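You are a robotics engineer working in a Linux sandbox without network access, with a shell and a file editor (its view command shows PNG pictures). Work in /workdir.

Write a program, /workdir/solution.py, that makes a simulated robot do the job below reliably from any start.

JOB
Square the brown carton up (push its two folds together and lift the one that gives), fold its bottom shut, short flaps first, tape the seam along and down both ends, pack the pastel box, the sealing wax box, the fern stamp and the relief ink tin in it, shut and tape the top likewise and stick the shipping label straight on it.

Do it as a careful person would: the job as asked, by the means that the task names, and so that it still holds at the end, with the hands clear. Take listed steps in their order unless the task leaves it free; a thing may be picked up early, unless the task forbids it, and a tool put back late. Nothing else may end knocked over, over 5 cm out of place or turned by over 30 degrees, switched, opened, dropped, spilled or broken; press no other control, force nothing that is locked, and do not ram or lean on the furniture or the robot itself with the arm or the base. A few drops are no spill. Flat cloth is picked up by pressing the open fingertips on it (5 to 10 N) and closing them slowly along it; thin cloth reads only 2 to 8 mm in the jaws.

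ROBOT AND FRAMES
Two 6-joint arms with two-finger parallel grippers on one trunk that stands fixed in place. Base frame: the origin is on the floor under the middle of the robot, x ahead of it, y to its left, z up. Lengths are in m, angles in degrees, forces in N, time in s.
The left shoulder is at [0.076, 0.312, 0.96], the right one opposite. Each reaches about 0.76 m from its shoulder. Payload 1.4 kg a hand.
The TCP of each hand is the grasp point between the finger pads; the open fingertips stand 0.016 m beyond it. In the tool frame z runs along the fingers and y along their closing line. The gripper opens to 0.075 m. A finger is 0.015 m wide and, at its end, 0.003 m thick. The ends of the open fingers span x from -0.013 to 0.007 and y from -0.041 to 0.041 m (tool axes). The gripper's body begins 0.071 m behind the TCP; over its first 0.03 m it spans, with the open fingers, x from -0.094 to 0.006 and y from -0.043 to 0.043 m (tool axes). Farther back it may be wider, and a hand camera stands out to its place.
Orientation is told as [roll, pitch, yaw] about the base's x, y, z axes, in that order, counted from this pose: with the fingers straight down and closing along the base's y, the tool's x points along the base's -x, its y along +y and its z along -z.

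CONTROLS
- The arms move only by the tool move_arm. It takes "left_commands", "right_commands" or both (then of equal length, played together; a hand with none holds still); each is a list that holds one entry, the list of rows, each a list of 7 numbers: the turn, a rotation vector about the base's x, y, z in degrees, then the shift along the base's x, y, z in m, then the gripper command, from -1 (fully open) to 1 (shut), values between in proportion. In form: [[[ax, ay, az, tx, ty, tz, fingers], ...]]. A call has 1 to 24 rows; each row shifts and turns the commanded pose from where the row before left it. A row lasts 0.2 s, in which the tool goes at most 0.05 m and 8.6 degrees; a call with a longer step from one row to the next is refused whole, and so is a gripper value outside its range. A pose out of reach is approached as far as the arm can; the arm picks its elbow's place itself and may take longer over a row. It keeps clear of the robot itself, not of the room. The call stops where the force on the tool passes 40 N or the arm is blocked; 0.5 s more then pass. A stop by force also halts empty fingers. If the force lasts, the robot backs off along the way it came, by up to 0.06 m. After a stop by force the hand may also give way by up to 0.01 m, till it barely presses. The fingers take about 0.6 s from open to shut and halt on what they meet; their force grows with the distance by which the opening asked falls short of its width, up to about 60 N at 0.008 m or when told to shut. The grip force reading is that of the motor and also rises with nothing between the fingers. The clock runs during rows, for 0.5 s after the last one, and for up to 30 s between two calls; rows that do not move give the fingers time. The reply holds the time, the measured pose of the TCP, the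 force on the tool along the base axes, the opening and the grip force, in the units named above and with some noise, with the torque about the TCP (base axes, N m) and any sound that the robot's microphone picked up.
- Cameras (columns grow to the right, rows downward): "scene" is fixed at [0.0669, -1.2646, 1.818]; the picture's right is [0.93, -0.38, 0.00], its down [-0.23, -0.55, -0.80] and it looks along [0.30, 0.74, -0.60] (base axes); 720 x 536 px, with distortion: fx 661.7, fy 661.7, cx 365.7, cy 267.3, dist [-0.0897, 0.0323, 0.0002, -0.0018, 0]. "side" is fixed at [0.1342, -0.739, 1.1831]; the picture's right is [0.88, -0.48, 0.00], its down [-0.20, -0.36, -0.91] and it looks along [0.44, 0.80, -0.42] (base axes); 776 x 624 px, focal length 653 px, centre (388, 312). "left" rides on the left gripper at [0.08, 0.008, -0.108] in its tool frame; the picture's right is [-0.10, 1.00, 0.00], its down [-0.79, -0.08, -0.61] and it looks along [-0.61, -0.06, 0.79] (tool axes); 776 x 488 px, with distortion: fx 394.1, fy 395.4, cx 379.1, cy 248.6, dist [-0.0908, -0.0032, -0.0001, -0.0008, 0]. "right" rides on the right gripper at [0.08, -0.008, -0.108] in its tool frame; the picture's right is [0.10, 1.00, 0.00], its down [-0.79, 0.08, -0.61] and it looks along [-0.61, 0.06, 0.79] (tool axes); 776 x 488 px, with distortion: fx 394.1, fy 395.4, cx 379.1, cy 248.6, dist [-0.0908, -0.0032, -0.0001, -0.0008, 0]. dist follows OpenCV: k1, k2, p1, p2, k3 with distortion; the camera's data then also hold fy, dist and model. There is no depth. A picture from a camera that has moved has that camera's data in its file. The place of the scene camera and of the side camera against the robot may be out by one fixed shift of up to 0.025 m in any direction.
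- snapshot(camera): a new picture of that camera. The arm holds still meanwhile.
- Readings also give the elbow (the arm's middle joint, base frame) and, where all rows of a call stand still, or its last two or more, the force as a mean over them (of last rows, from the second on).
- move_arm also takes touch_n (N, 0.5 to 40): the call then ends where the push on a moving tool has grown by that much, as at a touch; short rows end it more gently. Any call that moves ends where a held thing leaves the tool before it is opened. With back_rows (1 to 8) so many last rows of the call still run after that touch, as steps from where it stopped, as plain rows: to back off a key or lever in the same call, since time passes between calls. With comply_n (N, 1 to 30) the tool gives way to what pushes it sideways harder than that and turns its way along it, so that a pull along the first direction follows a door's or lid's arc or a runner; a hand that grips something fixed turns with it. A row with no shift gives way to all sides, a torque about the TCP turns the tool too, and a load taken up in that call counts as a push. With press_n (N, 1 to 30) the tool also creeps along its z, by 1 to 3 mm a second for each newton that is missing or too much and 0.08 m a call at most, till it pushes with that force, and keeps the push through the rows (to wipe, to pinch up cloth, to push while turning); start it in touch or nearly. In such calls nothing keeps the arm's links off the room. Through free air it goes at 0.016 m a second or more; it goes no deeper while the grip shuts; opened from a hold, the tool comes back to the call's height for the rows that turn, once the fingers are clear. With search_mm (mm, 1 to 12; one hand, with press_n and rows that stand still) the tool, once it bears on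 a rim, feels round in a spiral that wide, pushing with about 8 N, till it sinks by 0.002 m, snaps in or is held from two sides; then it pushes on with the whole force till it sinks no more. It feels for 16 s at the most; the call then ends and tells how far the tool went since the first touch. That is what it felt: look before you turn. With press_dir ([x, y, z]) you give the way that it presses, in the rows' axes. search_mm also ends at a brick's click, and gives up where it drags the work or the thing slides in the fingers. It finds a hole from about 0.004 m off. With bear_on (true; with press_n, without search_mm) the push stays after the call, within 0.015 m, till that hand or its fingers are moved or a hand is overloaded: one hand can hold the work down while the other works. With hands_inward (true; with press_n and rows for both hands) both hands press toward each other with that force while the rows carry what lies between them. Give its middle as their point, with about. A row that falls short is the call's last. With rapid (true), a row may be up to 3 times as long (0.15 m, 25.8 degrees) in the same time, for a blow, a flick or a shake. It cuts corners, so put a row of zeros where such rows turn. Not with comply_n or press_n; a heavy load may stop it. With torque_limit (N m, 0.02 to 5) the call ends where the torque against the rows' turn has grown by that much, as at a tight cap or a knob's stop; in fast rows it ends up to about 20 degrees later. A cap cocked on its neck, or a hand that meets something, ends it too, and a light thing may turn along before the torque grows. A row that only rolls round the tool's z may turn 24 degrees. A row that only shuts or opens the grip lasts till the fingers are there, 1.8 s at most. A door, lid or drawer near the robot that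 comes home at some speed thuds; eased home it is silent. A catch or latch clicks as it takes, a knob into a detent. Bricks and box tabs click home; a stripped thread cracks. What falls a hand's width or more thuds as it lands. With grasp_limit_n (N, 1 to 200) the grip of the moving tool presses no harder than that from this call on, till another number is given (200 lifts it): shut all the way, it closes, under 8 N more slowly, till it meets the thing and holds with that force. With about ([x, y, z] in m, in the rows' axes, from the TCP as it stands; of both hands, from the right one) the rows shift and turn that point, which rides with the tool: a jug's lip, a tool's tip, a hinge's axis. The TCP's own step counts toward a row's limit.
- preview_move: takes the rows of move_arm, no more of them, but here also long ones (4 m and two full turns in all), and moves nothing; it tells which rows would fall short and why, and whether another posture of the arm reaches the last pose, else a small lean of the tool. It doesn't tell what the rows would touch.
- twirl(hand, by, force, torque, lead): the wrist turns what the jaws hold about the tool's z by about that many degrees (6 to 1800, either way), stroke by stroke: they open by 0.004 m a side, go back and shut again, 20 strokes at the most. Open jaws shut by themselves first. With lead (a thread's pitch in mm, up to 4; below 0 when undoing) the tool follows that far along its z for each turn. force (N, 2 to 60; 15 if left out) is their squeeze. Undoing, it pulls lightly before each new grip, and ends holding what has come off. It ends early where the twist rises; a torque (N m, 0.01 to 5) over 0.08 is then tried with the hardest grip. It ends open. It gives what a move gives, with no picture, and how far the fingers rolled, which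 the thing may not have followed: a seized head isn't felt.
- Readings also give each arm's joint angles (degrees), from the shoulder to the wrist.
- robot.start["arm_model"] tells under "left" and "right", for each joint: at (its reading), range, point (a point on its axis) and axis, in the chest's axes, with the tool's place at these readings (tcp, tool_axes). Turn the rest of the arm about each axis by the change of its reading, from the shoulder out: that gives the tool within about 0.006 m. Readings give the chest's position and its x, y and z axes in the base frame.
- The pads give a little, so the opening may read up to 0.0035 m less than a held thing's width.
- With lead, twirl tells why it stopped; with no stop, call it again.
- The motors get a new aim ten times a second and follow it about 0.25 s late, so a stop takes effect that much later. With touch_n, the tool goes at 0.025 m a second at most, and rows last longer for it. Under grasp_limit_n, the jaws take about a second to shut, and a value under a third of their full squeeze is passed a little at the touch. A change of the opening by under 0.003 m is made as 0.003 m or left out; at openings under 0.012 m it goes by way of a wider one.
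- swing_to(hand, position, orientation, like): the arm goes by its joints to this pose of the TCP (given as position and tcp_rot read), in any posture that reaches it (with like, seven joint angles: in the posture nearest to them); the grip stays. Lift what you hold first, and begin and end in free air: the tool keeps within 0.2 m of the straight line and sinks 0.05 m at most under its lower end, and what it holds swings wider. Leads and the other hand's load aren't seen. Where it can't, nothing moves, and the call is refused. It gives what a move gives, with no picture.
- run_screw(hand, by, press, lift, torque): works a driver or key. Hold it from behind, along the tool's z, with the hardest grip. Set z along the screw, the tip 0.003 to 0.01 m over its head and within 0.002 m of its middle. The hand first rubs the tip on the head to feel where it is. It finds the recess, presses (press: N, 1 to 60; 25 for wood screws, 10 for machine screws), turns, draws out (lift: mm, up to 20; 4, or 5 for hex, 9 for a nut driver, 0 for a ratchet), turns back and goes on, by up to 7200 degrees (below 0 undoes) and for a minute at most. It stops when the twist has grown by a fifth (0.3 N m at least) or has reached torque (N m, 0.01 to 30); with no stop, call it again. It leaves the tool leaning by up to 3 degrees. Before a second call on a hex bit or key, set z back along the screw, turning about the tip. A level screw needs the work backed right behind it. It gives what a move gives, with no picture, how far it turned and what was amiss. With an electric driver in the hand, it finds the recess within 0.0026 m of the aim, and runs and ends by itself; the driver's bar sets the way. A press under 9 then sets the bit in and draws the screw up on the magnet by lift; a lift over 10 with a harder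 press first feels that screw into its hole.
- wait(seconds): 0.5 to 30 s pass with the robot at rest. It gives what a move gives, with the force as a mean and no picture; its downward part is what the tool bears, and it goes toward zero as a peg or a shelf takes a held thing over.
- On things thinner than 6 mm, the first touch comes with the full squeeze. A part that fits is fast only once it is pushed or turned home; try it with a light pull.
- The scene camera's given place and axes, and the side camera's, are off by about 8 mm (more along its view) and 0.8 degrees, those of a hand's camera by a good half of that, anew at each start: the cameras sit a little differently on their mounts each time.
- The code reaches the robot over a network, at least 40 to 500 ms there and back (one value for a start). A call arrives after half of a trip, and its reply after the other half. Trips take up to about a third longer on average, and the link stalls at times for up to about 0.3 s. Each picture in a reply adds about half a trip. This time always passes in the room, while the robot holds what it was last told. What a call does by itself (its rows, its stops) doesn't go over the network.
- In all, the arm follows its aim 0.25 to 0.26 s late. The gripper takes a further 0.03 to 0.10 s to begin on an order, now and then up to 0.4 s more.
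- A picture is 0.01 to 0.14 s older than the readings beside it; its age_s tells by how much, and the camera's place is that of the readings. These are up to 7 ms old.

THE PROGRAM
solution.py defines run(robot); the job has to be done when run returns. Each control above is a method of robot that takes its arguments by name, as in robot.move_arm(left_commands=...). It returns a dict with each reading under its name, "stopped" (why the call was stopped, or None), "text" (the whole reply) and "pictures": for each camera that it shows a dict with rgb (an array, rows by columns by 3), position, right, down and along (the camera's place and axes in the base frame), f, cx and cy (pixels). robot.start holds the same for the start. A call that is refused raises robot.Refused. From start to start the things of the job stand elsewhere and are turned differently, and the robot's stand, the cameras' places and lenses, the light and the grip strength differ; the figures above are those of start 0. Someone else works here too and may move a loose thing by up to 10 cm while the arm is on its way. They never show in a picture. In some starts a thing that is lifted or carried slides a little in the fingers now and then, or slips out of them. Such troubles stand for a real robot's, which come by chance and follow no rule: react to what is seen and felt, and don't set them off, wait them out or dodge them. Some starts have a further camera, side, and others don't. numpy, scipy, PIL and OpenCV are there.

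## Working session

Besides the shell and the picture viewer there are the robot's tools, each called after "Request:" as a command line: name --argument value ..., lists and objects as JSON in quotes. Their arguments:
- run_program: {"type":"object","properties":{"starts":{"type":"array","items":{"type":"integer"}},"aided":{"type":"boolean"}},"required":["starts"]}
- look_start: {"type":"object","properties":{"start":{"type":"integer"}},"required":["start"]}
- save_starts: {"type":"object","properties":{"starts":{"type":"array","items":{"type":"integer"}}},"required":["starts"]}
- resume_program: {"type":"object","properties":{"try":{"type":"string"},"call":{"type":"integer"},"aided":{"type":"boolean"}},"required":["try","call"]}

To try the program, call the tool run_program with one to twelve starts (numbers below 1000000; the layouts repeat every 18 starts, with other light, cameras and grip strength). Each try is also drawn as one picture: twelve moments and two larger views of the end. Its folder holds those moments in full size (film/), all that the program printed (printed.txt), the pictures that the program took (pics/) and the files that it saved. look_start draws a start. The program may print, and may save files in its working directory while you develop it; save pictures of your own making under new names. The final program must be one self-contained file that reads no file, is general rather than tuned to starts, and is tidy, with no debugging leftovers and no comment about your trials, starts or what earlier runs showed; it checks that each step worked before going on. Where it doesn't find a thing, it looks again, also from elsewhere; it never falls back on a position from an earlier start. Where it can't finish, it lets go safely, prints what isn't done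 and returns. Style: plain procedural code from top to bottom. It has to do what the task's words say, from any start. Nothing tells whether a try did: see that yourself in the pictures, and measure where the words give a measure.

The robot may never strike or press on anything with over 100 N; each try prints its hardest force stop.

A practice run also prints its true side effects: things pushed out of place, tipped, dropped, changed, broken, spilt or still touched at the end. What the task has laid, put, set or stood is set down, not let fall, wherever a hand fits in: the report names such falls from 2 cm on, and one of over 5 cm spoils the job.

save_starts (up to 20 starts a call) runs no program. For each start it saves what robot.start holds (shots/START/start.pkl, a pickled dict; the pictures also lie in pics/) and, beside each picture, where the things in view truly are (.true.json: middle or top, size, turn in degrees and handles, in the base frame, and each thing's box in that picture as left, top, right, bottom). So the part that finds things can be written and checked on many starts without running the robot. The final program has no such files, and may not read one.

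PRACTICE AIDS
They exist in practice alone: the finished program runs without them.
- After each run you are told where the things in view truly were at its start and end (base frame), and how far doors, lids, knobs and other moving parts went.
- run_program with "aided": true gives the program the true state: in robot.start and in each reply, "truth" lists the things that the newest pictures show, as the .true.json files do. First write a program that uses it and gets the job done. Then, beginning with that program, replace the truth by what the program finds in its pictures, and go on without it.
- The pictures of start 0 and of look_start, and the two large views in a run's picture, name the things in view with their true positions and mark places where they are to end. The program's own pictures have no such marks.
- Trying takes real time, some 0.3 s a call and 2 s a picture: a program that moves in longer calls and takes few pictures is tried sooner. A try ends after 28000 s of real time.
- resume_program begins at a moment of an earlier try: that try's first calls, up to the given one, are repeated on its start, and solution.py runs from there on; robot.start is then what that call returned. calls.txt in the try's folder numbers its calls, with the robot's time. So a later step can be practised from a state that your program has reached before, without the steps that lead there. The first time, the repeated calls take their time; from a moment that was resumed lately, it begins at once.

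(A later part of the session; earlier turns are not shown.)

```bash
cd /workdir; ls runs/080_start39 | grep -v -E 'shot|mark' ; grep -n -B3 -A1 "was blocked (hand" runs/07[4-9]*/log.txt runs/080*/log.txt | grep -v -E "Trouble|RETRY|roller|shot|^--" | cut -c1-220 | head -90; sed -n 1,5p runs/080_start39/calls.txt | cut -c1-400
```

```text
calls.txt
film
film.png
log.txt
pics
printed.txt
solution.py
runs/074_start14/log.txt-567-t786.6 L 419,-65,901 e0,-1,-1/1 F1,-1,-14 m44 w44.0 R 648,-275,975 e-1,0,-2/1 F-2,2,-1 m23 w21.9 
runs/074_start14/log.txt:569:   TEXT ['heard: rip', 'stopped in row 3 (left hand): the arm was blocked (hand on something outside); the commanded pose is now the measured one']
runs/074_start14/log.txt-570-t788.3 L 435,-78,922 e0,0,0/0 F-2,2,2 m44 w44.0 R 653,-279,967 e0,0,0/0 F-1,0,-3 m25 w21.9  | c455,-98,841 psi47 th87 bb72 fb73
runs/074_start14/log.txt-580-    ~~~~^^^^^^^^^^^^^^^^^^^^^
runs/074_start14/log.txt-581-  File "solution.py", line 352, in send
runs/074_start14/log.txt-584-
runs/074_start14/log.txt-586-t789.3 L 435,-78,922 e0,0,0/0 F1,-1,-1 m44 w44.0 
runs/074_start14/log.txt-674-   TEXT ['heard: rip']
runs/074_start14/log.txt-675-t892.2 R 649,-273,1010 e0,1,-7/2 F-3,3,0 m21 w21.9 
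runs/074_start14/log.txt:677:   TEXT ['stopped in row 3 (left hand): the arm was blocked (hand on something outside); the commanded pose is now the measured one']
runs/074_start14/log.txt-678-t894.1 L 435,-78,924 e0,0,0/0 F-2,2,2 m44 w44.3 R 651,-275,1006 e0,0,0/0 F-1,0,-3 m21 w21.9  | c453,-96,841 psi47 th87 bb70 fb71
runs/074_start14/log.txt-688-    ~~~~^^^^^^^^^^^^^^^^^^^^^
runs/074_start14/log.txt-689-  File "solution.py", line 352, in send
runs/074_start14/log.txt-692-
runs/074_start14/log.txt-694-t895.1 L 434,-78,924 e-1,0,-1/0 F1,0,-1 m44 w44.3 
runs/074_start16/log.txt-425-   roll shift -1.799999999999885 0.5891831
runs/074_start16/log.txt-426-t641.0 R 668,-290,977 e1,0,0/0 F0,0,0 m10 w21.7 
runs/074_start16/log.txt:428:   TEXT ['stopped in row 5 (left hand): the arm was blocked (hand on something outside); the commanded pose is now the measured one']
runs/074_start16/log.txt-429-t643.1 L 437,-85,921 e0,0,0/0 F-2,2,2 m41 w44.3 R 656,-282,962 e0,0,0/0 F-1,0,-3 m16 w21.7  | c457,-99,841 psi47 th87 bb72 fb70
runs/074_start16/log.txt-439-    ~~~~^^^^^^^^^^^^^^^^^^^^^
runs/074_start16/log.txt-440-  File "solution.py", line 352, in send
runs/074_start16/log.txt-443-
runs/074_start16/log.txt-445-t644.1 L 436,-85,920 e0,0,0/0 F1,-1,-1 m41 w44.3 
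runs/074_start16/log.txt-519-   roll shift -1.3999999999998876 0.60640454
runs/074_start16/log.txt-520-t740.0 R 643,-283,975 e1,1,-2/0 F0,0,0 m24 w21.7 
runs/074_start16/log.txt:522:   TEXT ['heard: rip', 'stopped in row 5 (left hand): the arm was blocked (hand on something outside); the commanded pose is now the measured one']
runs/074_start16/log.txt-523-t742.1 L 434,-58,921 e0,0,0/0 F-2,2,2 m45 w44.3 R 639,-286,972 e0,0,0/0 F-1,0,-3 m27 w21.7  | c459,-90,841 psi45 th87 bb69 fb73
runs/074_start16/log.txt-533-    ~~~~^^^^^^^^^^^^^^^^^^^^^
runs/074_start16/log.txt-534-  File "solution.py", line 352, in send
runs/074_start16/log.txt-537-
runs/074_start16/log.txt-539-t743.1 L 434,-58,921 e0,1,0/0 F1,-1,-1 m45 w44.3 
runs/074_start16/log.txt-613-   roll shift -1.799999999999885 0.5973346
runs/074_start16/log.txt-614-t841.3 R 642,-290,979 e0,0,1/0 F0,0,-1 m23 w21.7 
runs/074_start16/log.txt:616:   TEXT ['stopped in row 4 (left hand): the arm was blocked (hand on something outside); the commanded pose is now the measured one']
runs/074_start16/log.txt-617-t843.2 L 434,-63,921 e0,0,0/0 F-2,2,2 m44 w44.3 R 636,-287,969 e0,0,0/0 F-1,0,-3 m27 w21.7  | c457,-88,841 psi44 th87 bb71 fb72
runs/074_start16/log.txt-627-    ~~~~^^^^^^^^^^^^^^^^^^^^^
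runs/074_start16/log.txt-628-  File "solution.py", line 352, in send
runs/074_start16/log.txt-631-
runs/074_start16/log.txt-633-t844.2 L 435,-62,921 e0,1,0/0 F1,-1,-1 m44 w44.3 
runs/074_start16/log.txt-705-   roll shift -1.5999999999998862 0.5973675
runs/074_start16/log.txt-706-t937.8 R 648,-283,971 e1,1,-4/1 F0,0,0 m19 w21.7 
runs/074_start16/log.txt:708:   TEXT ['stopped in row 4 (left hand): the arm was blocked (hand on something outside); the commanded pose is now the measured one']
runs/074_start16/log.txt-709-t939.7 L 426,-76,921 e0,0,0/0 F-2,2,2 m44 w44.3 R 641,-280,966 e0,0,0/0 F-1,0,-3 m22 w21.7  | c447,-92,841 psi47 th87 bb71 fb70
runs/074_start16/log.txt-719-    ~~~~^^^^^^^^^^^^^^^^^^^^^
runs/074_start16/log.txt-720-  File "solution.py", line 352, in send
runs/074_start16/log.txt-723-
runs/074_start16/log.txt-725-t940.7 L 425,-76,921 e-1,-1,0/1 F1,-1,-1 m44 w44.3 
runs/074_start5/log.txt-435-   roll shift -0.1999999999998947 0.50982285
runs/074_start5/log.txt-436-t650.0 R 668,-282,972 e1,3,-4/0 F0,-1,0 m17 w21.7 
runs/074_start5/log.txt:438:   TEXT ['stopped in row 4 (left hand): the arm was blocked (hand on something outside); the commanded pose is now the measured one']
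runs/074_start5/log.txt-439-t652.0 L 438,-83,921 e0,0,0/0 F-2,2,2 m40 w44.2 R 659,-280,965 e0,0,0/0 F-1,0,-3 m21 w21.7  | c461,-100,841 psi48 th87 bb72 fb70
runs/074_start5/log.txt-449-    ~~~~^^^^^^^^^^^^^^^^^^^^^
runs/074_start5/log.txt-450-  File "solution.py", line 352, in send
runs/074_start5/log.txt-453-
runs/074_start5/log.txt-455-t653.0 L 437,-83,921 e-1,0,0/0 F1,-1,-1 m40 w44.2 
runs/074_start5/log.txt-525-   roll shift 1.0000000000000981 0.49204063
runs/074_start5/log.txt-526-t741.4 R 668,-279,969 e0,2,-7/1 F0,0,0 m14 w21.7 
runs/074_start5/log.txt:528:   TEXT ['stopped in row 4 (left hand): the arm was blocked (hand on something outside); the commanded pose is now the measured one']
runs/074_start5/log.txt-529-t743.5 L 432,-86,921 e0,0,0/0 F-1,1,2 m40 w44.2 R 661,-278,966 e0,0,0/0 F-1,0,-3 m18 w21.7  | c455,-103,841 psi49 th87 bb72 fb71
runs/074_start5/log.txt-539-    ~~~~^^^^^^^^^^^^^^^^^^^^^
runs/074_start5/log.txt-540-  File "solution.py", line 352, in send
runs/074_start5/log.txt-543-
runs/074_start5/log.txt-545-t744.6 L 432,-87,921 e0,0,0/0 F1,-1,-1 m40 w44.2 
runs/074_start5/log.txt-632-   roll shift -0.5999999999998923 0.49039793
runs/074_start5/log.txt-633-t863.0 R 651,-285,971 e0,1,-4/1 F0,0,0 m15 w21.7 
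runs/074_start5/log.txt:635:   TEXT ['stopped in row 4 (left hand): the arm was blocked (hand on something outside); the commanded pose is now the measured one']
runs/074_start5/log.txt-636-t865.0 L 404,-107,921 e0,0,0/0 F-1,1,1 m40 w44.2 R 644,-283,964 e0,0,0/0 F-1,0,-3 m17 w21.7  | c429,-120,841 psi53 th88 bb73 fb69
runs/074_start5/log.txt-646-    ~~~~^^^^^^^^^^^^^^^^^^^^^
runs/074_start5/log.txt-647-  File "solution.py", line 352, in send
runs/074_start5/log.txt-650-
runs/074_start5/log.txt-652-t866.0 L 403,-107,921 e0,0,0/0 F1,-1,-1 m40 w44.2 
runs/074_start7/log.txt-476-      est 74,95 7,8
runs/074_start7/log.txt-477-t670.7 L 457,-73,920 e15,10,7/5 F-2,-2,-7 m36 w30.0 R 448,-124,902 e-3,0,2/1 F1,1,-12 m45  | c460,-102,841 psi48 th87 bb66 ft6
runs/074_start7/log.txt-478-      est 78,96 8,11
runs/074_start7/log.txt:479:   TEXT ['stopped in row 2 (left hand): the arm was blocked (hand on something outside); the commanded pose is now the measured one']
runs/074_start7/log.txt-480-t672.4 L 470,-80,932 e0,0,0/0 F-2,2,2 m37 w29.6 R 454,-118,911 e0,0,0/0 F0,0,0 m45  | c462,-100,841 psi48 th87 bb54 bt3 fb86
runs/074_start7/log.txt-490-    ~~~~^^^^^^^^^^^^^^^^^^^^^
runs/074_start7/log.txt-491-  File "solution.py", line 352, in send
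runs/074_start7/log.txt-494-
runs/074_start7/log.txt-496-t673.4 L 471,-80,932 e1,0,0/1 F0,-1,0 m37 w29.6  | c462,-100,841 psi48 th87 bb53 bt3 fb86
runs/074_start7/log.txt-639-      est 74,95 9,2
runs/074_start7/log.txt-640-t841.5 L 448,-84,926 e4,-2,14/3 F0,-1,-11 m36 w30.8 R 458,-118,902 e5,5,3/2 F-1,-2,-2 m45  | c439,-124,841 psi47 th87 bb46 fb62 ft3
runs/074_start7/log.txt-641-      est 76,96 11,2
runs/074_start7/log.txt:642:   TEXT ['stopped in row 2 (left hand): the arm was blocked (hand on something outside); the commanded pose is now the measured one']
runs/074_start7/log.txt-643-t843.0 L 453,-90,937 e0,0,0/0 F-2,2,2 m36 w29.6 R 461,-116,905 e0,0,0/0 F0,0,0 m44  | c440,-132,841 psi47 th87 bb35 fb52
runs/074_start7/log.txt-653-    ~~~~^^^^^^^^^^^^^^^^^^^^^
runs/074_start7/log.txt-654-  File "solution.py", line 352, in send
runs/074_start7/log.txt-657-
runs/074_start7/log.txt-659-t844.0 L 453,-88,934 e0,2,-3/1 F0,-1,0 m36 w29.6  | c441,-132,841 psi47 th87 bb34 fb51
runs/074_start9/log.txt-411-   roll shift -0.5999999999998923 0.5475111
1 0.3 s snapshot
2 3.5 s move_arm
3 5.2 s move_arm
4 5.5 s snapshot
5 10.2 s move_arm
```

```bash
cd /workdir; W=170 dev/lg 080_start39 19 20 | cut -c1-170 | sed -n 14,140p
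```

```text
t1193.1 L 392,-68,927 e-1,4,-7/1 F1,-1,-5 m40 w57.0  | c433,-108,841 psi51 th87 bb66 fb68
t1194.5 L 391,-69,915 e-2,3,-9/1 F1,0,-7 m41 w44.1  | c433,-108,841 psi51 th87 bb80 fb81
t1196.0 L 395,-71,906 e1,1,-4/0 F0,0,-9 m42 w44.1  | c433,-108,841 psi51 th87 
t1197.4 L 395,-70,905 e2,1,-5/0 F0,0,-9 m42 w44.1 
t1205.3 R 646,-269,992 e-1,2,-10/1 F1,0,1 m14 w21.7 
t1206.5 R 649,-273,978 e0,0,4/0 F0,0,0 m15 w21.7 
      roller 0,-135,-2 true 6,-133,6
   roll shift 1.0408340855860843e-13 0.48215008
t1208.4 R 649,-272,971 e1,-1,3/0 F1,0,1 m15 w21.7 
      roller -1,-132,-7 true 5,-130,1
t1210.1 L 399,-74,905 e5,-3,0/1 F0,0,-10 m43 w44.1 R 639,-266,967 e0,-3,-2/0 F-1,3,0 m19 w21.7 
      roller -2,-120,-11 true 0,-122,-5
   TEXT ['heard: rip']
t1211.8 L 401,-75,905 e7,-4,0/2 F0,0,-11 m43 w44.1 R 635,-257,967 e-5,6,-3/3 F-2,2,1 m18 w21.7  | c424,-97,841 psi53 th87 
      roller -2,-103,-2 true -10,-122,4
t1213.4 R 636,-257,980 e-5,6,-8/3 F-4,2,0 m17 w21.7 
      roller 0,-104,11 true -6,-121,15
   TEXT ['heard: rip']
t1215.1 R 636,-257,1002 e-5,6,-9/4 F-3,2,0 m15 w21.7  | c423,-96,842 psi53 th87 
      roller -1,-102,34 true -8,-120,39
t1216.6 L 400,-75,905 e7,-3,0/2 F-1,1,-9 m43 w44.1 R 633,-257,1010 e2,-3,-6/1 F-1,1,-1 m18 w21.7  | c424,-96,841 psi53 th87 
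      roller 3,-124,34 true -8,-122,39
t1219.0 R 623,-250,1053 e0,-1,-2/0 F0,1,0 m17 w21.7 
      roller 0,-127,62 true -10,-123,68
t1221.3 R 603,-231,1080 e1,0,-2/0 F0,0,0 m22 w21.7 
      roller 2,-116,76 true -7,-112,83
t1223.8 R 568,-205,1091 e1,0,0/1 F0,0,0 m29 w21.7 
      roller 1,-92,75 true -6,-89,81
   TEXT ['heard: rip']
t1225.0 R 566,-204,1074 e2,-1,-7/1 F0,0,-1 m29 w21.7 
      roller -2,-88,58 true -9,-85,64
t1226.1 R 566,-204,1072 e3,-3,-7/1 F0,1,-5 m30 w21.7 
      roller -1,-88,57 true -8,-85,64
t1227.3 R 560,-199,1074 e2,-3,0/1 F0,1,-6 m30 w21.7 
      roller 1,-83,63 true -8,-80,64
   TEXT ['heard: rip, rip']
t1230.2 R 517,-163,1079 e4,-4,2/2 F0,2,-7 m36 w21.7 
      roller 3,-36,63 true 0,-32,64
t1231.9 L 393,-58,938 e2,-1,3/1 F0,0,0 m46 w44.1 
t1234.6 L 431,-9,928 e0,1,-2/0 F0,0,1 m21  | c424,-97,841 psi53 th87 
t1235.6 L 431,-17,912 e0,2,-1/0 F0,-1,-1 m22 
t1237.3 L 433,-19,901 e3,0,1/1 F-1,0,-9 m22 
   TEXT ['heard: rip, rip']
t1241.6 R 440,-104,1091 e2,-4,1/2 F0,2,-8 m51 w21.7 
      roller -1,30,64 true -2,35,64
   TEXT ['heard: rip, rip, rip, rip']
t1246.3 R 355,-30,1100 e3,-2,0/1 F-1,0,-5 m47 w21.7 
      roller -1,88,64 true 2,95,65
t1247.7 R 346,-21,1105 e1,1,2/1 F-1,-2,2 m47 w21.7 
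      roller 3,97,68 true 6,105,67
t1250.6 R 301,13,1102 e-1,2,-2/0 F1,0,-1 m46 w21.7 
      roller -2,102,73 true 1,112,72
t1254.1 R 249,58,1077 e0,1,-2/0 F-1,0,1 m44 w21.7 
      roller 0,117,72 true 5,128,69
t1257.0 R 217,85,1038 e0,1,-1/1 F-1,-1,1 m40 w21.7 
      roller 2,130,56 true 9,140,53
t1258.7 R 216,83,1017 e1,0,-1/0 F-1,0,0 m38 w21.7 
      roller -1,126,38 true 6,136,35
t1259.9 L 432,-19,900 e2,0,0/1 F-1,1,-11 m22 R 228,74,1014 e5,-5,-1/2 F0,-1,0 m36 w21.7 
      roller -6,107,40 true 1,121,37
   TEXT ['heard: rip']
t1261.4 L 427,-20,900 e-4,-1,-1/1 F-2,2,-12 m22 R 229,75,1007 e5,-6,-3/3 F3,-3,0 m36 w21.7 
      roller -5,106,35 true 5,120,31
t1262.9 R 230,79,991 e4,-5,-3/3 F3,-3,-1 m35 w21.7 
      roller -1,106,20 true 8,120,16
   TEXT ['heard: rip']
t1264.3 R 233,77,975 e4,-5,-2/3 F3,-3,-2 m33 w21.7 
      roller 1,106,1 true 9,119,-3
t1266.0 L 430,-22,901 e0,-3,0/1 F0,0,-10 m22 R 238,74,978 e0,0,1/1 F1,0,-1 m31 w21.7 
      roller 8,123,-6 true 13,120,-11
t1268.1 R 249,60,1002 e0,0,1/1 F0,0,0 m31 w21.7 
      roller 3,129,-1 true 8,128,-6
t1269.9 R 266,44,1018 e1,0,2/1 F-1,-1,1 m31 w21.7 
      roller 2,132,0 true 7,130,-3
t1272.0 R 288,24,1032 e0,1,4/1 F-1,-1,1 m32 w21.7 
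      roller 3,134,2 true 9,132,0
t1273.5 R 274,33,1027 e0,1,0/1 F-2,-1,2 m32 w21.7 
      roller -1,150,-2 true 5,147,-5
   TEXT ['heard: snap']
t1275.8 R 276,34,1129 e1,2,1/1 F-1,-1,1 m53 w21.7 
      roller 0,151,100 true 5,149,97
t1277.2 L 429,-21,905 e-1,-2,0/1 F0,0,-1 m22 
t1281.5 L 453,7,974 e-1,2,-4/1 F0,0,1 m19 
t1284.3 R 484,-140,1153 e1,-1,-2/1 F-1,-1,1 m38 w21.7 
      roller -3,-4,127 true -9,-10,128
   heard ['rip'] ['rip', 'rip', 'rip', 'rip', 'rip', 'rip', 'rip', 'rip', 'rip', 'rip'] ['rip', 'rip']
t1286.6 R 592,-302,1128 e1,0,-1/0 F-1,0,0 m10 w21.7 
t1295.4 R 391,-710,808 e0,-3,2/1 F0,0,-1 m7 w21.7 
t1296.9 R 392,-712,763 e1,-5,2/1 F1,0,-1 m7 w21.7 
t1298.5 R 391,-710,741 e0,-4,2/1 F0,0,-1 m7 w21.7 
t1300.0 R 390,-711,741 e-1,-5,0/1 F0,1,-1 m7 w21.7 
t1302.3 R 390,-711,741 e0,-5,0/1 F0,1,-1 m7 w59.8 
t1303.9 R 388,-707,809 e-3,-1,-7/1 F0,0,1 m7 w59.8 
t1305.8 L 450,8,1036 e0,1,3/0 F0,0,0 m19 
t1310.1 L 327,-25,1127 e0,0,0/0 F0,0,1 m13 
   LOCATED 421,-94,53 sq87 fl90,88,89,90 moved12 err -3,2,-0.0 th87
== 20 topple  t=1310.1 real=2555
   spot lay the carton down [  0.49  -0.04 -20.  ] 5.0
   TEXT ["left hand out of reach, approached as far as the arm can: row 4 (row 4: the arm would meet the robot's body; short by 0.014 m and 2.0 degrees)"]
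t1334.9 L 303,-70,925 e0,0,0/0 F0,1,0 m3 
FAIL Traceback (most recent call last):
<run_path>.Trouble: an arm fell short of its way: out of reach
RETRY topple an arm fell short of its way: out of reach
   TEXT ["left hand out of reach, approached as far as the arm can: row 1 (row 1: the arm would meet the robot's body; short by 0.005 m and 1.0 degrees)"]
t1336.0 L 303,-70,924 e0,0,-1/0 F0,0,0 m3 
t1337.3 L 303,-70,924 e0,0,0/0 F0,0,0 m3 
t1339.5 L 363,-69,931 e1,1,-2/1 F0,0,0 m17 
   SWING left
t1341.7 L 363,-70,931 e1,0,-3/0 F0,0,0 m17 
t1343.0 R 389,-712,815 e0,-2,1/0 F0,0,-1 m7 w59.8 
t1344.5 R 389,-712,813 e0,-2,-1/0 F0,0,-1 m7 
t1346.6 R 389,-711,871 e0,-2,-3/1 F0,0,-1 m4 
t1348.2 L 363,-70,984 e1,1,-3/1 F0,0,1 m17 
t1353.9 L 173,498,991 e-2,-1,1/0 F0,0,0 m19 
t1359.6 R 287,-340,990 e0,0,0/0 F0,0,0 m20  | c424,-97,841 psi53 th87 
t1363.2 L 291,76,1131 e1,-2,-2/1 F0,1,1 m17 
   LOCATED 423,-94,53 sq87 fl90,86,89,90 moved1 err -1,2,-0.1 th87
```

```bash
cd /workdir; for n in 37 40 47 54 60; do echo "#### $n"; grep -E "^==|RETRY|TEXT \[.[^h]|lack|LOCATED|SWING|  heard|spot|roll shift|thud" runs/080_start$n/log.txt | grep -v LOCATED | cut -c1-170 | awk '/^== [0-9]+ (ready_gun)/{p=1} p' | head -60; done
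```

```text
#### 37
== 3 ready_gun  t=217.8 real=508
== 4 square_up  t=238.7 real=545
   spot square the carton up [ 0.47 -0.2  15.  ] 5.0
== 5 lay_for_standing  t=331.4 real=749
   spot lay the carton down [  0.5  -0.1 -25. ] 5.0
   spot stand the carton [ 0.44 -0.06  0.  ] 5.0
== 6 stand_up  t=379.6 real=842
   lack left 7
   spot stand the carton [ 0.44 -0.06  0.  ] 5.0
== 7 turn_to  t=428.0 real=928
== 8 fold_short_flaps  t=460.8 real=981
   spot tape the carton [ 0.45 -0.14 45.  ] 5.0
== 9 turn_to  t=520.7 real=1114
== 10 fold_long_flaps  t=574.5 real=1208
   spot tape the carton [ 0.44  -0.14  45.096] 5.0
== 11 tape_seam  t=624.4 real=1306
   roll shift 3.800000000000081 0.44204903
   roll shift -1.9999999999998839 0.53031015
   heard ['rip'] ['snap', 'rip', 'rip', 'rip', 'rip', 'rip', 'rip', 'rip', 'rip', 'rip'] ['rip', 'rip']
RETRY shut_and_tape the tape does not hold the flaps from end to end
   spot tape the carton [ 0.45 -0.12 47.  ] 5.0
== 12 slide_to  t=811.8 real=1667
   spot tape the carton [ 0.45 -0.12 47.  ] 5.0
== 13 tape_seam  t=846.0 real=1735
   roll shift 5.000000000000074 0.4222498
   roll shift 1.0408340855860843e-13 0.6183224
   heard ['rip', 'rip'] ['rip', 'rip', 'rip', 'rip', 'rip', 'rip', 'rip', 'rip', 'rip', 'rip'] ['rip', 'rip']
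== 14 topple  t=988.7 real=2067
   spot lay the carton down [  0.45  -0.1  -30.  ] 4.747041464827373
   TEXT ["left hand out of reach, approached as far as the arm can: row 5 (row 5: the arm would meet the robot's body; short by 0.013 m and 2.0 degrees)"]
RETRY topple an arm fell short of its way: out of reach
   TEXT ["left hand out of reach, approached as far as the arm can: row 1 (row 1: the arm would meet the robot's body; short by 0.007 m and 2.0 degrees)"]
   SWING left
== 15 topple  t=1035.6 real=2148
   spot lay the carton down [  0.45  -0.1  -30.  ] 4.7470414648274035
   TEXT ["left hand out of reach, approached as far as the arm can: row 18 (row 18: the arm would meet the robot's body; short by 0.009 m and 4.0 degrees)"]
   SWING left
   TEXT ["left hand out of reach, approached as far as the arm can: row 1 (row 1: the arm would meet the robot's body; short by 0.007 m and 3.0 degrees)"]
   TEXT ["left hand out of reach, approached as far as the arm can: row 1 (row 1: the arm would meet the robot's body; short by 0.039 m and 2.0 degrees)"]
RETRY topple an arm fell short of its way: out of reach
   TEXT ["left hand out of reach, approached as far as the arm can: row 1 (row 1: the arm would meet the robot's body; short by 0.006 m and 1.0 degrees)"]
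   SWING left
   SWING right
== 16 topple  t=1089.6 real=2261
   spot lay the carton down [  0.45  -0.1  -30.  ] 4.747041464827373
   TEXT ["left hand out of reach, approached as far as the arm can: row 2 (row 2: the arm would meet the robot's body; short by 0.017 m and 5.0 degrees)"]
RETRY topple an arm fell short of its way: out of reach
   TEXT ["left hand out of reach, approached as far as the arm can: row 1 (row 1: the arm would meet the robot's body; short by 0.005 m and 1.0 degrees)"]
   SWING left
== 17 topple  t=1130.0 real=2342
   spot lay the carton down [  0.45  -0.1  -30.  ] 4.747041464827373
   TEXT ["left hand out of reach, approached as far as the arm can: row 18 (row 18: the arm would meet the robot's body; short by 0.011 m and 5.0 degrees)"]
   SWING left
   TEXT ["left hand out of reach, approached as far as the arm can: row 1 (row 1: the arm would meet the robot's body; short by 0.007 m and 3.0 degrees)"]
   TEXT ["left hand out of reach, approached as far as the arm can: row 1 (row 1: the arm would meet the robot's body; short by 0.038 m and 2.0 degrees)"]
RETRY topple an arm fell short of its way: out of reach
   TEXT ["left hand out of reach, approached as far as the arm can: row 1 (row 1: the arm would meet the robot's body; short by 0.004 m and 1.0 degrees)"]
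   SWING left
   SWING right
#### 40
== 3 ready_gun  t=268.7 real=552
   TEXT ['stopped in row 9 (right hand): the held thing left the tool; the commanded pose is now the measured one']
    go(right=[on_gun(beside(spot, *-HUB[:2]), grip, 0.025) for spot in np.linspace(hub, beside(goal, *HUB[:2]), 4)],
RETRY ready_gun an arm fell short of its way: stopped in row 9 (right hand): the held thing left the tool; the commanded pose is now the measured one
   SWING right
== 4 ready_gun  t=308.7 real=617
== 5 square_up  t=326.9 real=647
   spot square the carton up [  0.42  -0.28 -10.  ] 5.0
== 6 lay_for_standing  t=409.8 real=798
   spot lay the carton down [  0.42  -0.16 -35.  ] 5.0
   spot stand the carton [ 0.41 -0.06  0.  ] 5.0
== 7 stand_up  t=449.6 real=865
   lack left 7
   spot stand the carton [ 0.41 -0.06  0.  ] 5.0
== 8 turn_to  t=484.4 real=919
== 9 fold_short_flaps  t=484.4 real=919
   spot tape the carton [ 0.45 -0.14 45.  ] 3.8491935568031588
== 10 turn_to  t=546.6 real=1049
== 11 fold_long_flaps  t=595.8 real=1124
   spot tape the carton [ 0.44  -0.16  43.056] 5.0
== 12 tape_seam  t=641.8 real=1225
   roll shift 2.2000000000000908 0.48211622
   roll shift 7.600000000000058 0.5001669
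RETRY shut_and_tape the gun has slid in the fingers
   spot tape the carton [ 0.44  -0.16  43.758] 5.0
== 13 slide_to  t=738.3 real=1397
   spot tape the carton [ 0.44  -0.16  43.896] 5.0
== 14 slide_to  t=774.8 real=1456
   spot tape the carton [ 0.44  -0.16  43.863] 5.0
== 15 slide_to  t=806.4 real=1513
== 16 tape_seam  t=836.6 real=1571
   roll shift 0.40000000000010166 0.46591902
   roll shift -1.5999999999998862 0.5755327
   heard ['rip'] ['rip', 'rip', 'rip', 'rip', 'rip', 'rip', 'rip', 'rip', 'rip'] ['rip', 'rip', 'rip']
== 17 topple  t=968.0 real=1846
   spot lay the carton down [  0.41  -0.14 -35.  ] 5.0
   TEXT ["left hand out of reach, approached as far as the arm can: row 1 (row 1: the arm would meet the robot's body; short by 0.022 m and 1.0 degrees)"]
RETRY topple an arm fell short of its way: out of reach
   TEXT ["left hand out of reach, approached as far as the arm can: row 1 (row 1: the arm would meet the robot's body; short by 0.004 m and 1.0 degrees)"]
   SWING left
   SWING right
== 18 topple  t=1030.3 real=1946
   spot lay the carton down [  0.41  -0.14 -35.  ] 5.0
   TEXT ["left hand out of reach, approached as far as the arm can: row 1 (row 1: the arm would meet the robot's body; short by 0.018 m and 1.0 degrees)"]
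RETRY topple an arm fell short of its way: out of reach
   TEXT ["left hand out of reach, approached as far as the arm can: row 1 (row 1: the arm would meet the robot's body; short by 0.004 m and 1.0 degrees)"]
   SWING left
   SWING right
== 19 topple  t=1081.3 real=2031
   spot lay the carton down [  0.41  -0.14 -35.  ] 5.0
   TEXT ["left hand out of reach, approached as far as the arm can: row 1 (row 1: the arm would meet the robot's body; short by 0.013 m and 3.0 degrees)"]
RETRY topple an arm fell short of its way: out of reach
   TEXT ["left hand out of reach, approached as far as the arm can: row 1 (row 1: the arm would meet the robot's body; short by 0.015 m and 3.0 degrees)"]
   SWING right
   TEXT ["left hand out of reach, approached as far as the arm can: row 1 (row 1: the arm would meet the robot's body; short by 0.016 m and 3.0 degrees)"]
   TEXT ["left hand out of reach, approached as far as the arm can: row 1 (row 1: the arm would meet the robot's body; short by 0.031 m and 3.0 degrees)"]
RETRY topple an arm fell short of its way: out of reach
   TEXT ["left hand out of reach, approached as far as the arm can: row 1 (row 1: the arm would meet the robot's body; short by 0.005 m and 1.0 degrees)"]
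   SWING left
#### 47
== 3 ready_gun  t=243.6 real=503
== 4 square_up  t=261.1 real=535
   spot square the carton up [  0.42  -0.28 -10.  ] 5.0
== 5 lay_for_standing  t=344.5 real=697
   spot lay the carton down [  0.42  -0.14 -30.  ] 5.0
   spot stand the carton [ 0.42 -0.08  5.  ] 5.0
== 6 stand_up  t=383.9 real=776
   spot stand the carton [ 0.42 -0.08  5.  ] 5.0
== 7 turn_to  t=423.3 real=846
== 8 fold_short_flaps  t=423.3 real=846
   spot tape the carton [ 0.45 -0.14 45.  ] 3.258590062729369
== 9 turn_to  t=484.2 real=958
== 10 fold_long_flaps  t=531.4 real=1022
   spot tape the carton [ 0.44  -0.16  44.419] 5.0
== 11 slide_to  t=575.3 real=1109
   spot tape the carton [ 0.44  -0.16  44.455] 5.0
== 12 slide_to  t=613.2 real=1180
   spot tape the carton [ 0.44  -0.16  44.739] 4.913034485194893
== 13 slide_to  t=645.8 real=1253
== 14 tape_seam  t=678.3 real=1309
   roll shift 3.2000000000000846 0.5079622
   roll shift -2.59999999999988 0.5411382
   TEXT ['stopped in row 4 (left hand): the arm was blocked (hand on something outside); the commanded pose is now the measured one']
RETRY shut_and_tape an arm fell short of its way: stopped in row 4 (left hand): the arm was blocked (hand on something outside); the commanded pose is now the measured on
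   SWING left
   SWING right
   spot tape the carton [ 0.44  -0.14  46.571] 4.4725916729040724
== 15 slide_to  t=775.8 real=1490
   spot tape the carton [ 0.44  -0.14  46.115] 4.992728540241956
== 16 slide_to  t=815.9 real=1559
   spot tape the carton [ 0.44  -0.14  45.323] 4.373081402053588
== 17 tape_seam  t=847.6 real=1624
   roll shift 4.00000000000008 0.48607302
   roll shift -1.799999999999885 0.5300274
   TEXT ['stopped in row 4 (left hand): the arm was blocked (hand on something outside); the commanded pose is now the measured one']
RETRY shut_and_tape an arm fell short of its way: stopped in row 4 (left hand): the arm was blocked (hand on something outside); the commanded pose is now the measured on
   SWING left
   SWING right
   spot tape the carton [ 0.44  -0.16  44.941] 4.421142412360172
== 18 slide_to  t=942.4 real=1809
   spot tape the carton [ 0.44  -0.14  45.029] 4.210837174575833
== 19 slide_to  t=978.1 real=1879
   spot tape the carton [ 0.44  -0.16  44.138] 5.0
== 20 slide_to  t=1008.8 real=1946
== 21 tape_seam  t=1041.7 real=2007
   roll shift 5.200000000000073 0.46115685
   roll shift -2.999999999999878 0.5376382
   TEXT ['stopped in row 3 (left hand): the arm was blocked (hand on something outside); the commanded pose is now the measured one']
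RETRY shut_and_tape an arm fell short of its way: stopped in row 3 (left hand): the arm was blocked (hand on something outside); the commanded pose is now the measured on
   SWING left
   SWING right
   spot tape the carton [ 0.44  -0.14  45.769] 4.6898539665991645
== 22 slide_to  t=1138.1 real=2238
   spot tape the carton [ 0.44  -0.14  45.137] 4.26608953495188
== 23 slide_to  t=1174.5 real=2323
   spot tape the carton [ 0.44  -0.16  44.892] 4.541660950662806
== 24 slide_to  t=1208.3 real=2403
== 25 tape_seam  t=1243.1 real=2479
   roll shift 6.0000000000000675 0.4844389
   roll shift -3.1999999999998767 0.565248
#### 54
== 3 ready_gun  t=156.6 real=362
== 4 square_up  t=176.5 real=411
   spot square the carton up [  0.51  -0.14 -20.  ] 5.0
== 5 lay_for_standing  t=244.3 real=559
   spot stand the carton [ 0.44 -0.06  0.  ] 5.0
== 6 stand_up  t=244.3 real=562
   spot stand the carton [ 0.44 -0.06  0.  ] 5.0
== 7 turn_to  t=278.9 real=630
== 8 fold_short_flaps  t=278.9 real=630
   spot tape the carton [ 0.46 -0.12 45.  ] 2.7040743889368004
== 9 turn_to  t=336.5 real=747
== 10 fold_long_flaps  t=376.8 real=808
   spot tape the carton [ 0.46  -0.14  44.582] 1.9555128811766571
== 11 tape_seam  t=418.1 real=882
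   roll shift 1.6000000000000945 0.64935875
   roll shift -2.3999999999998813 0.5720532
   heard ['rip', 'rip'] ['rip', 'rip', 'rip', 'rip', 'rip', 'rip', 'rip', 'rip', 'rip', 'rip'] ['rip', 'rip']
   TEXT ['heard: thud', 'stopped in row 5 (right hand): the held thing left the tool; the commanded pose is now the measured one']
RETRY shut_and_tape an arm fell short of its way: stopped in row 5 (right hand): the held thing left the tool; the commanded pose is now the measured one
   TEXT ['heard: thud']
   SWING right
   spot tape the carton [ 0.45 -0.18 40.  ] 1.081567172086094
== 12 slide_to  t=593.3 real=1244
   spot tape the carton [ 0.45 -0.18 40.  ] 1.081567172086094
== 13 slide_to  t=632.8 real=1316
   spot tape the carton [ 0.45 -0.18 40.  ] 1.081567172086094
== 14 slide_to  t=664.5 real=1375
== 15 tape_seam  t=698.6 real=1435
RETRY shut_and_tape a thing is not in sight
   spot tape the carton [ 0.45 -0.18 40.  ] 1.081567172086094
== 16 slide_to  t=753.0 real=1529
   spot tape the carton [ 0.45 -0.18 40.  ] 1.081567172086094
== 17 slide_to  t=785.2 real=1592
   spot tape the carton [ 0.45 -0.18 40.  ] 1.081567172086094
== 18 slide_to  t=817.5 real=1652
== 19 tape_seam  t=851.3 real=1715
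RETRY shut_and_tape a thing is not in sight
   spot tape the carton [ 0.45 -0.18 40.  ] 1.081567172086094
== 20 slide_to  t=904.0 real=1813
   spot tape the carton [ 0.45 -0.18 40.  ] 1.081567172086094
== 21 slide_to  t=932.9 real=1875
   spot tape the carton [ 0.45 -0.18 40.  ] 1.081567172086094
== 22 slide_to  t=962.8 real=1942
== 23 tape_seam  t=993.2 real=2006
RETRY shut_and_tape a thing is not in sight
#### 60
== 3 ready_gun  t=202.8 real=459
== 4 square_up  t=223.4 real=494
   spot square the carton up [  0.45  -0.18 -10.  ] 4.398678317763566
RETRY square_up the carton is not where it should be
== 5 square_up  t=283.7 real=611
   spot square the carton up [  0.45  -0.18 -10.  ] 4.398678317763603
RETRY square_up the carton is not where it should be
== 6 square_up  t=317.5 real=667
   spot square the carton up [  0.45  -0.18 -10.  ] 4.398678317763566
RETRY square_up the carton is not where it should be
== 7 square_up  t=370.6 real=760
   spot square the carton up [  0.45  -0.18 -10.  ] 4.3986783177635695
RETRY square_up the carton is not where it should be
```

```bash
cd /workdir; W=170 dev/lg 080_start54 11 11 | tail -42; echo; W=170 dev/lg 080_start37 11 11 | sed -n 8,45p; grep -n -E "shot|LOCATED|fit |^t|RETRY" runs/080_start60/log.txt | awk '/RETRY/{c++} c<1' | tail -32 | cut -c1-200
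```

```text
t519.5 R 291,58,1001 e3,2,3/1 F-1,0,0 m34 w21.8 
      roller 4,129,0 true 10,128,-5
t521.1 R 305,41,1017 e3,2,5/1 F-1,-1,0 m34 w21.8 
      roller 3,133,2 true 8,130,0
t523.1 R 324,18,1028 e1,3,5/1 F-1,-1,0 m34 w21.8 
      roller 1,135,1 true 6,132,-2
t524.3 R 312,27,1020 e1,1,-3/0 F-2,-1,3 m34 w21.8 
      roller -6,148,-7 true 0,144,-9
   TEXT ['heard: snap']
t526.3 R 315,31,1130 e2,2,3/1 F-2,-1,2 m53 w21.8 
      roller 2,151,102 true 7,147,97
t527.6 L 459,-36,904 e-4,-1,0/2 F1,0,-1 m23 
t531.5 L 487,-10,979 e-1,0,3/0 F0,0,0 m18 
t534.1 R 508,-159,1148 e1,0,-4/1 F0,-1,1 m35 w21.8 
      roller -5,0,125 true -10,-5,123
   heard ['rip', 'rip'] ['rip', 'rip', 'rip', 'rip', 'rip', 'rip', 'rip', 'rip', 'rip', 'rip'] ['rip', 'rip']
t536.2 R 601,-328,1128 e0,1,-1/0 F0,-1,0 m6 w21.8 
   TEXT ['heard: thud', 'stopped in row 5 (right hand): the held thing left the tool; the commanded pose is now the measured one']
t539.0 R 539,-306,1275 e0,0,0/0 F0,1,-5 m6  | c420,-58,841 psi34 th87 
FAIL Traceback (most recent call last):
<run_path>.Trouble: an arm fell short of its way: stopped in row 5 (right hand): the held thing left the tool; the commanded pose is now the measured one
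RETRY shut_and_tape an arm fell short of its way: stopped in row 5 (right hand): the held thing left the tool; the commanded pose is now the measured one
   TEXT ['heard: thud']
t540.0 L 487,-10,980 e0,0,0/0 F0,0,0 m19 
t541.3 L 487,-10,980 e0,0,0/0 F0,0,0 m19 w12.2 
t545.3 L 486,41,1010 e0,0,-1/0 F-1,1,0 m12 w12.2 
t546.4 R 533,-304,1299 e-6,2,25/6 F-1,0,-3 m5 
t549.9 R 490,-344,1311 e-7,3,23/6 F-1,0,-6 m4 
   SWING right
t551.6 R 489,-342,1310 e-8,5,23/6 F-1,0,-5 m4 
t556.7 R 309,-340,1065 e-1,1,1/0 F0,0,0 m9 
t566.0 R 300,-326,941 e3,1,5/1 F0,0,-1 m18 
t568.7 R 322,-385,1098 e1,0,-3/1 F0,1,1 m14 
t572.4 R 195,-475,970 e0,-1,-1/1 F0,0,0 m9 
t576.2 R 214,-519,1018 e0,-1,-4/1 F-1,0,2 m9 
t580.3 R 233,-251,1057 e0,1,1/1 F-2,-1,2 m21 
t583.0 R 317,-152,1009 e0,0,-3/0 F0,0,2 m12  | c420,-59,841 psi34 th87 
t588.0 L 288,301,990 e-2,1,0/0 F0,0,1 m19 
t591.1 R 138,-517,991 e-1,-1,1/1 F0,0,-1 m17  | c420,-58,841 psi34 th87 
t593.3 L 294,107,1086 e2,0,-3/0 F0,0,1 m20  | c420,-59,841 psi34 th87 
   LOCATED 417,-57,34 sq87 fl88,89,90,90 moved75 err -3,2,0.1 th87
   spot tape the carton [ 0.45 -0.18 40.  ] 1.081567172086094

t655.6 L 408,-110,979 e-1,0,-1/0 F0,0,0 m28 
   LOCATED 435,-134,49 sq79 fl53,49,92,83 moved13 err -8,9,0.0 th87
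t660.5 L 395,-99,934 e-4,3,-6/1 F0,0,-1 m36  | c442,-143,841 psi49 th87 bb53 fb55
t662.0 L 396,-99,927 e-3,4,-7/1 F1,-1,-5 m36 w57.3  | c441,-144,841 psi49 th87 bb64 fb67
t663.4 L 394,-98,914 e-5,4,-10/2 F1,-1,-8 m37 w44.3  | c442,-144,841 psi49 th87 bb80 fb82
t664.8 L 396,-101,905 e-3,1,-5/1 F1,-1,-10 m38 w44.2  | c442,-144,841 psi49 th87 
t666.2 L 397,-101,905 e-2,2,-5/1 F1,-1,-10 m38 w44.2 
t678.2 R 647,-308,1002 e-1,1,-1/1 F1,1,1 m8 w21.8 
t679.5 R 650,-312,980 e0,-1,4/0 F1,0,1 m8 w21.8 
      roller -1,-135,-2 true 0,-121,12
   roll shift -1.9999999999998839 0.53031015
t681.1 R 652,-312,975 e2,-2,5/1 F0,1,0 m9 w21.8 
      roller 1,-135,-5 true 2,-122,8
t683.3 L 400,-104,904 e1,-2,-1/1 F1,-1,-10 m39 w44.2 R 645,-307,970 e6,-6,0/2 F-2,3,0 m14 w21.8  | c442,-143,841 psi49 th87 
      roller 2,-129,-14 true -2,-122,-4
   TEXT ['heard: rip']
t685.0 L 402,-106,904 e2,-4,-1/1 F1,-1,-11 m39 w44.2 R 643,-305,971 e-3,3,-2/3 F-1,3,2 m10 w21.8  | c433,-134,841 psi50 th87 
      roller -5,-106,-1 true -14,-122,9
t686.5 R 642,-300,981 e-6,6,-10/5 F-2,3,1 m8 w21.8  | c426,-127,841 psi51 th87 
      roller -3,-97,16 true -15,-121,25
t688.2 R 643,-299,1000 e-6,6,-10/5 F-2,3,1 m6 w21.8 
      roller -1,-97,34 true -13,-121,43
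t690.0 L 401,-107,904 e2,-4,-1/1 F0,1,-9 m39 w44.2 R 637,-295,1014 e1,-2,-2/1 F0,1,0 m12 w21.8 
      roller 4,-121,36 true -8,-121,46
t692.2 R 629,-289,1049 e2,-1,-4/1 F1,1,1 m11 w21.8 
      roller 1,-126,57 true -12,-124,69
t694.5 R 606,-272,1080 e0,-1,-3/1 F0,1,-1 m16 w21.8 
      roller 0,-113,75 true -13,-112,86
t696.9 R 577,-243,1093 e3,0,0/0 F0,0,0 m26 w21.8 
      roller 3,-93,75 true -8,-93,86
t698.2 R 573,-244,1074 e3,-2,-9/1 F0,1,-1 m26 w21.8 
      roller -2,-91,56 true -13,-90,67
   TEXT ['heard: snap, rip']
t699.2 R 574,-244,1071 e6,-6,-11/2 F1,2,-3 m26 w21.8 
      roller -2,-93,52 true -14,-93,64
   TEXT ['heard: rip']
t700.7 R 566,-236,1073 e5,-5,2/2 F0,1,-6 m27 w21.8 
      roller 3,-86,62 true -8,-83,65
106:t219.0 R 499,-546,746 e5,1,3/1 F-1,0,0 m12 w21.9 
107:t220.2 R 499,-547,747 e5,-1,2/1 F0,0,-1 m12 w21.9 
108:t221.9 R 498,-546,747 e3,1,2/0 F0,0,-1 m12 w59.8 
109:t223.4 R 495,-545,817 e0,2,-3/1 F0,0,0 m7 w59.8 
110:   shot 26 right
111:   gun fit [37] [37] [-0.359 -0.683 -0.307]
114:t233.6 L 529,367,851 e-2,4,-2/1 F0,0,1 m8 w63.3 
115:t237.3 L 339,-74,802 e-3,0,-3/0 F0,1,1 m37 w30.1  | c356,-196,727 psi5 th2 
116:t239.8 R 364,-315,803 e0,0,-2/1 F0,0,-1 m38 w29.9  | c356,-196,726 psi5 th2 
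117:   shot 27 left
118:   shot 28 right
119:   shot 29 scene
120:   fit [53 71 95] [53 48 94] 0.89
121:   LOCATED 354,-195,6 sq2 fl0,0,0,0 moved1 err -2,1,0.5 th2
122:t243.4 L 339,-75,756 e-1,0,-1/0 F0,1,1 m39 w30.1 R 364,-316,755 e0,0,-2/0 F0,0,1 m34 w29.9 
123:t245.2 L 335,-70,743 e-6,6,-2/1 F1,0,-6 m39 w30.1 R 357,-316,745 e-7,-1,0/2 F2,1,-10 m34 w29.7 
124:t250.6 L 468,-57,742 e-2,4,-3/1 F0,0,1 m19 w30.1 R 430,-298,746 e2,0,1/0 F1,0,-2 m47 w29.9  | c456,-185,726 psi-8 th2 
125:t251.7 L 469,-59,802 e-1,2,-3/0 F0,0,2 m17 w30.1 R 429,-298,805 e2,1,0/0 F0,0,1 m51 w29.9 
126:   shot 30 left
127:   shot 31 right
128:   shot 32 scene
129:   fit [53 74 93] [19 60 93] 0.78
130:   fit [ 57  67 100] [ 8 27 27] 0.28
131:   LOCATED 456,-182,-8 sq2 fl0,0,0,0 moved8 err -1,3,0.6 th2
132:t258.1 L 323,-94,784 e-1,0,-2/0 F0,1,1 m40 
133:t260.2 R 334,-348,795 e1,0,-2/0 F0,0,1 m52 w43.7 
134:   shot 33 left
135:   shot 34 right
136:   shot 35 scene
137:   fit [58 98 32] [23 34 14] 0.38
138:   fit [59 99 39] [20 53 15] 0.45
147:    r = _locate(*a, **k); t = true_carton(); c = g.carton; line = f"   LOCATED {ints(c['spot']*[1000,1000,1])} sq{c['square']:.0f} fl{ints(c['flaps'])} moved{r*1000:.0f}"
```

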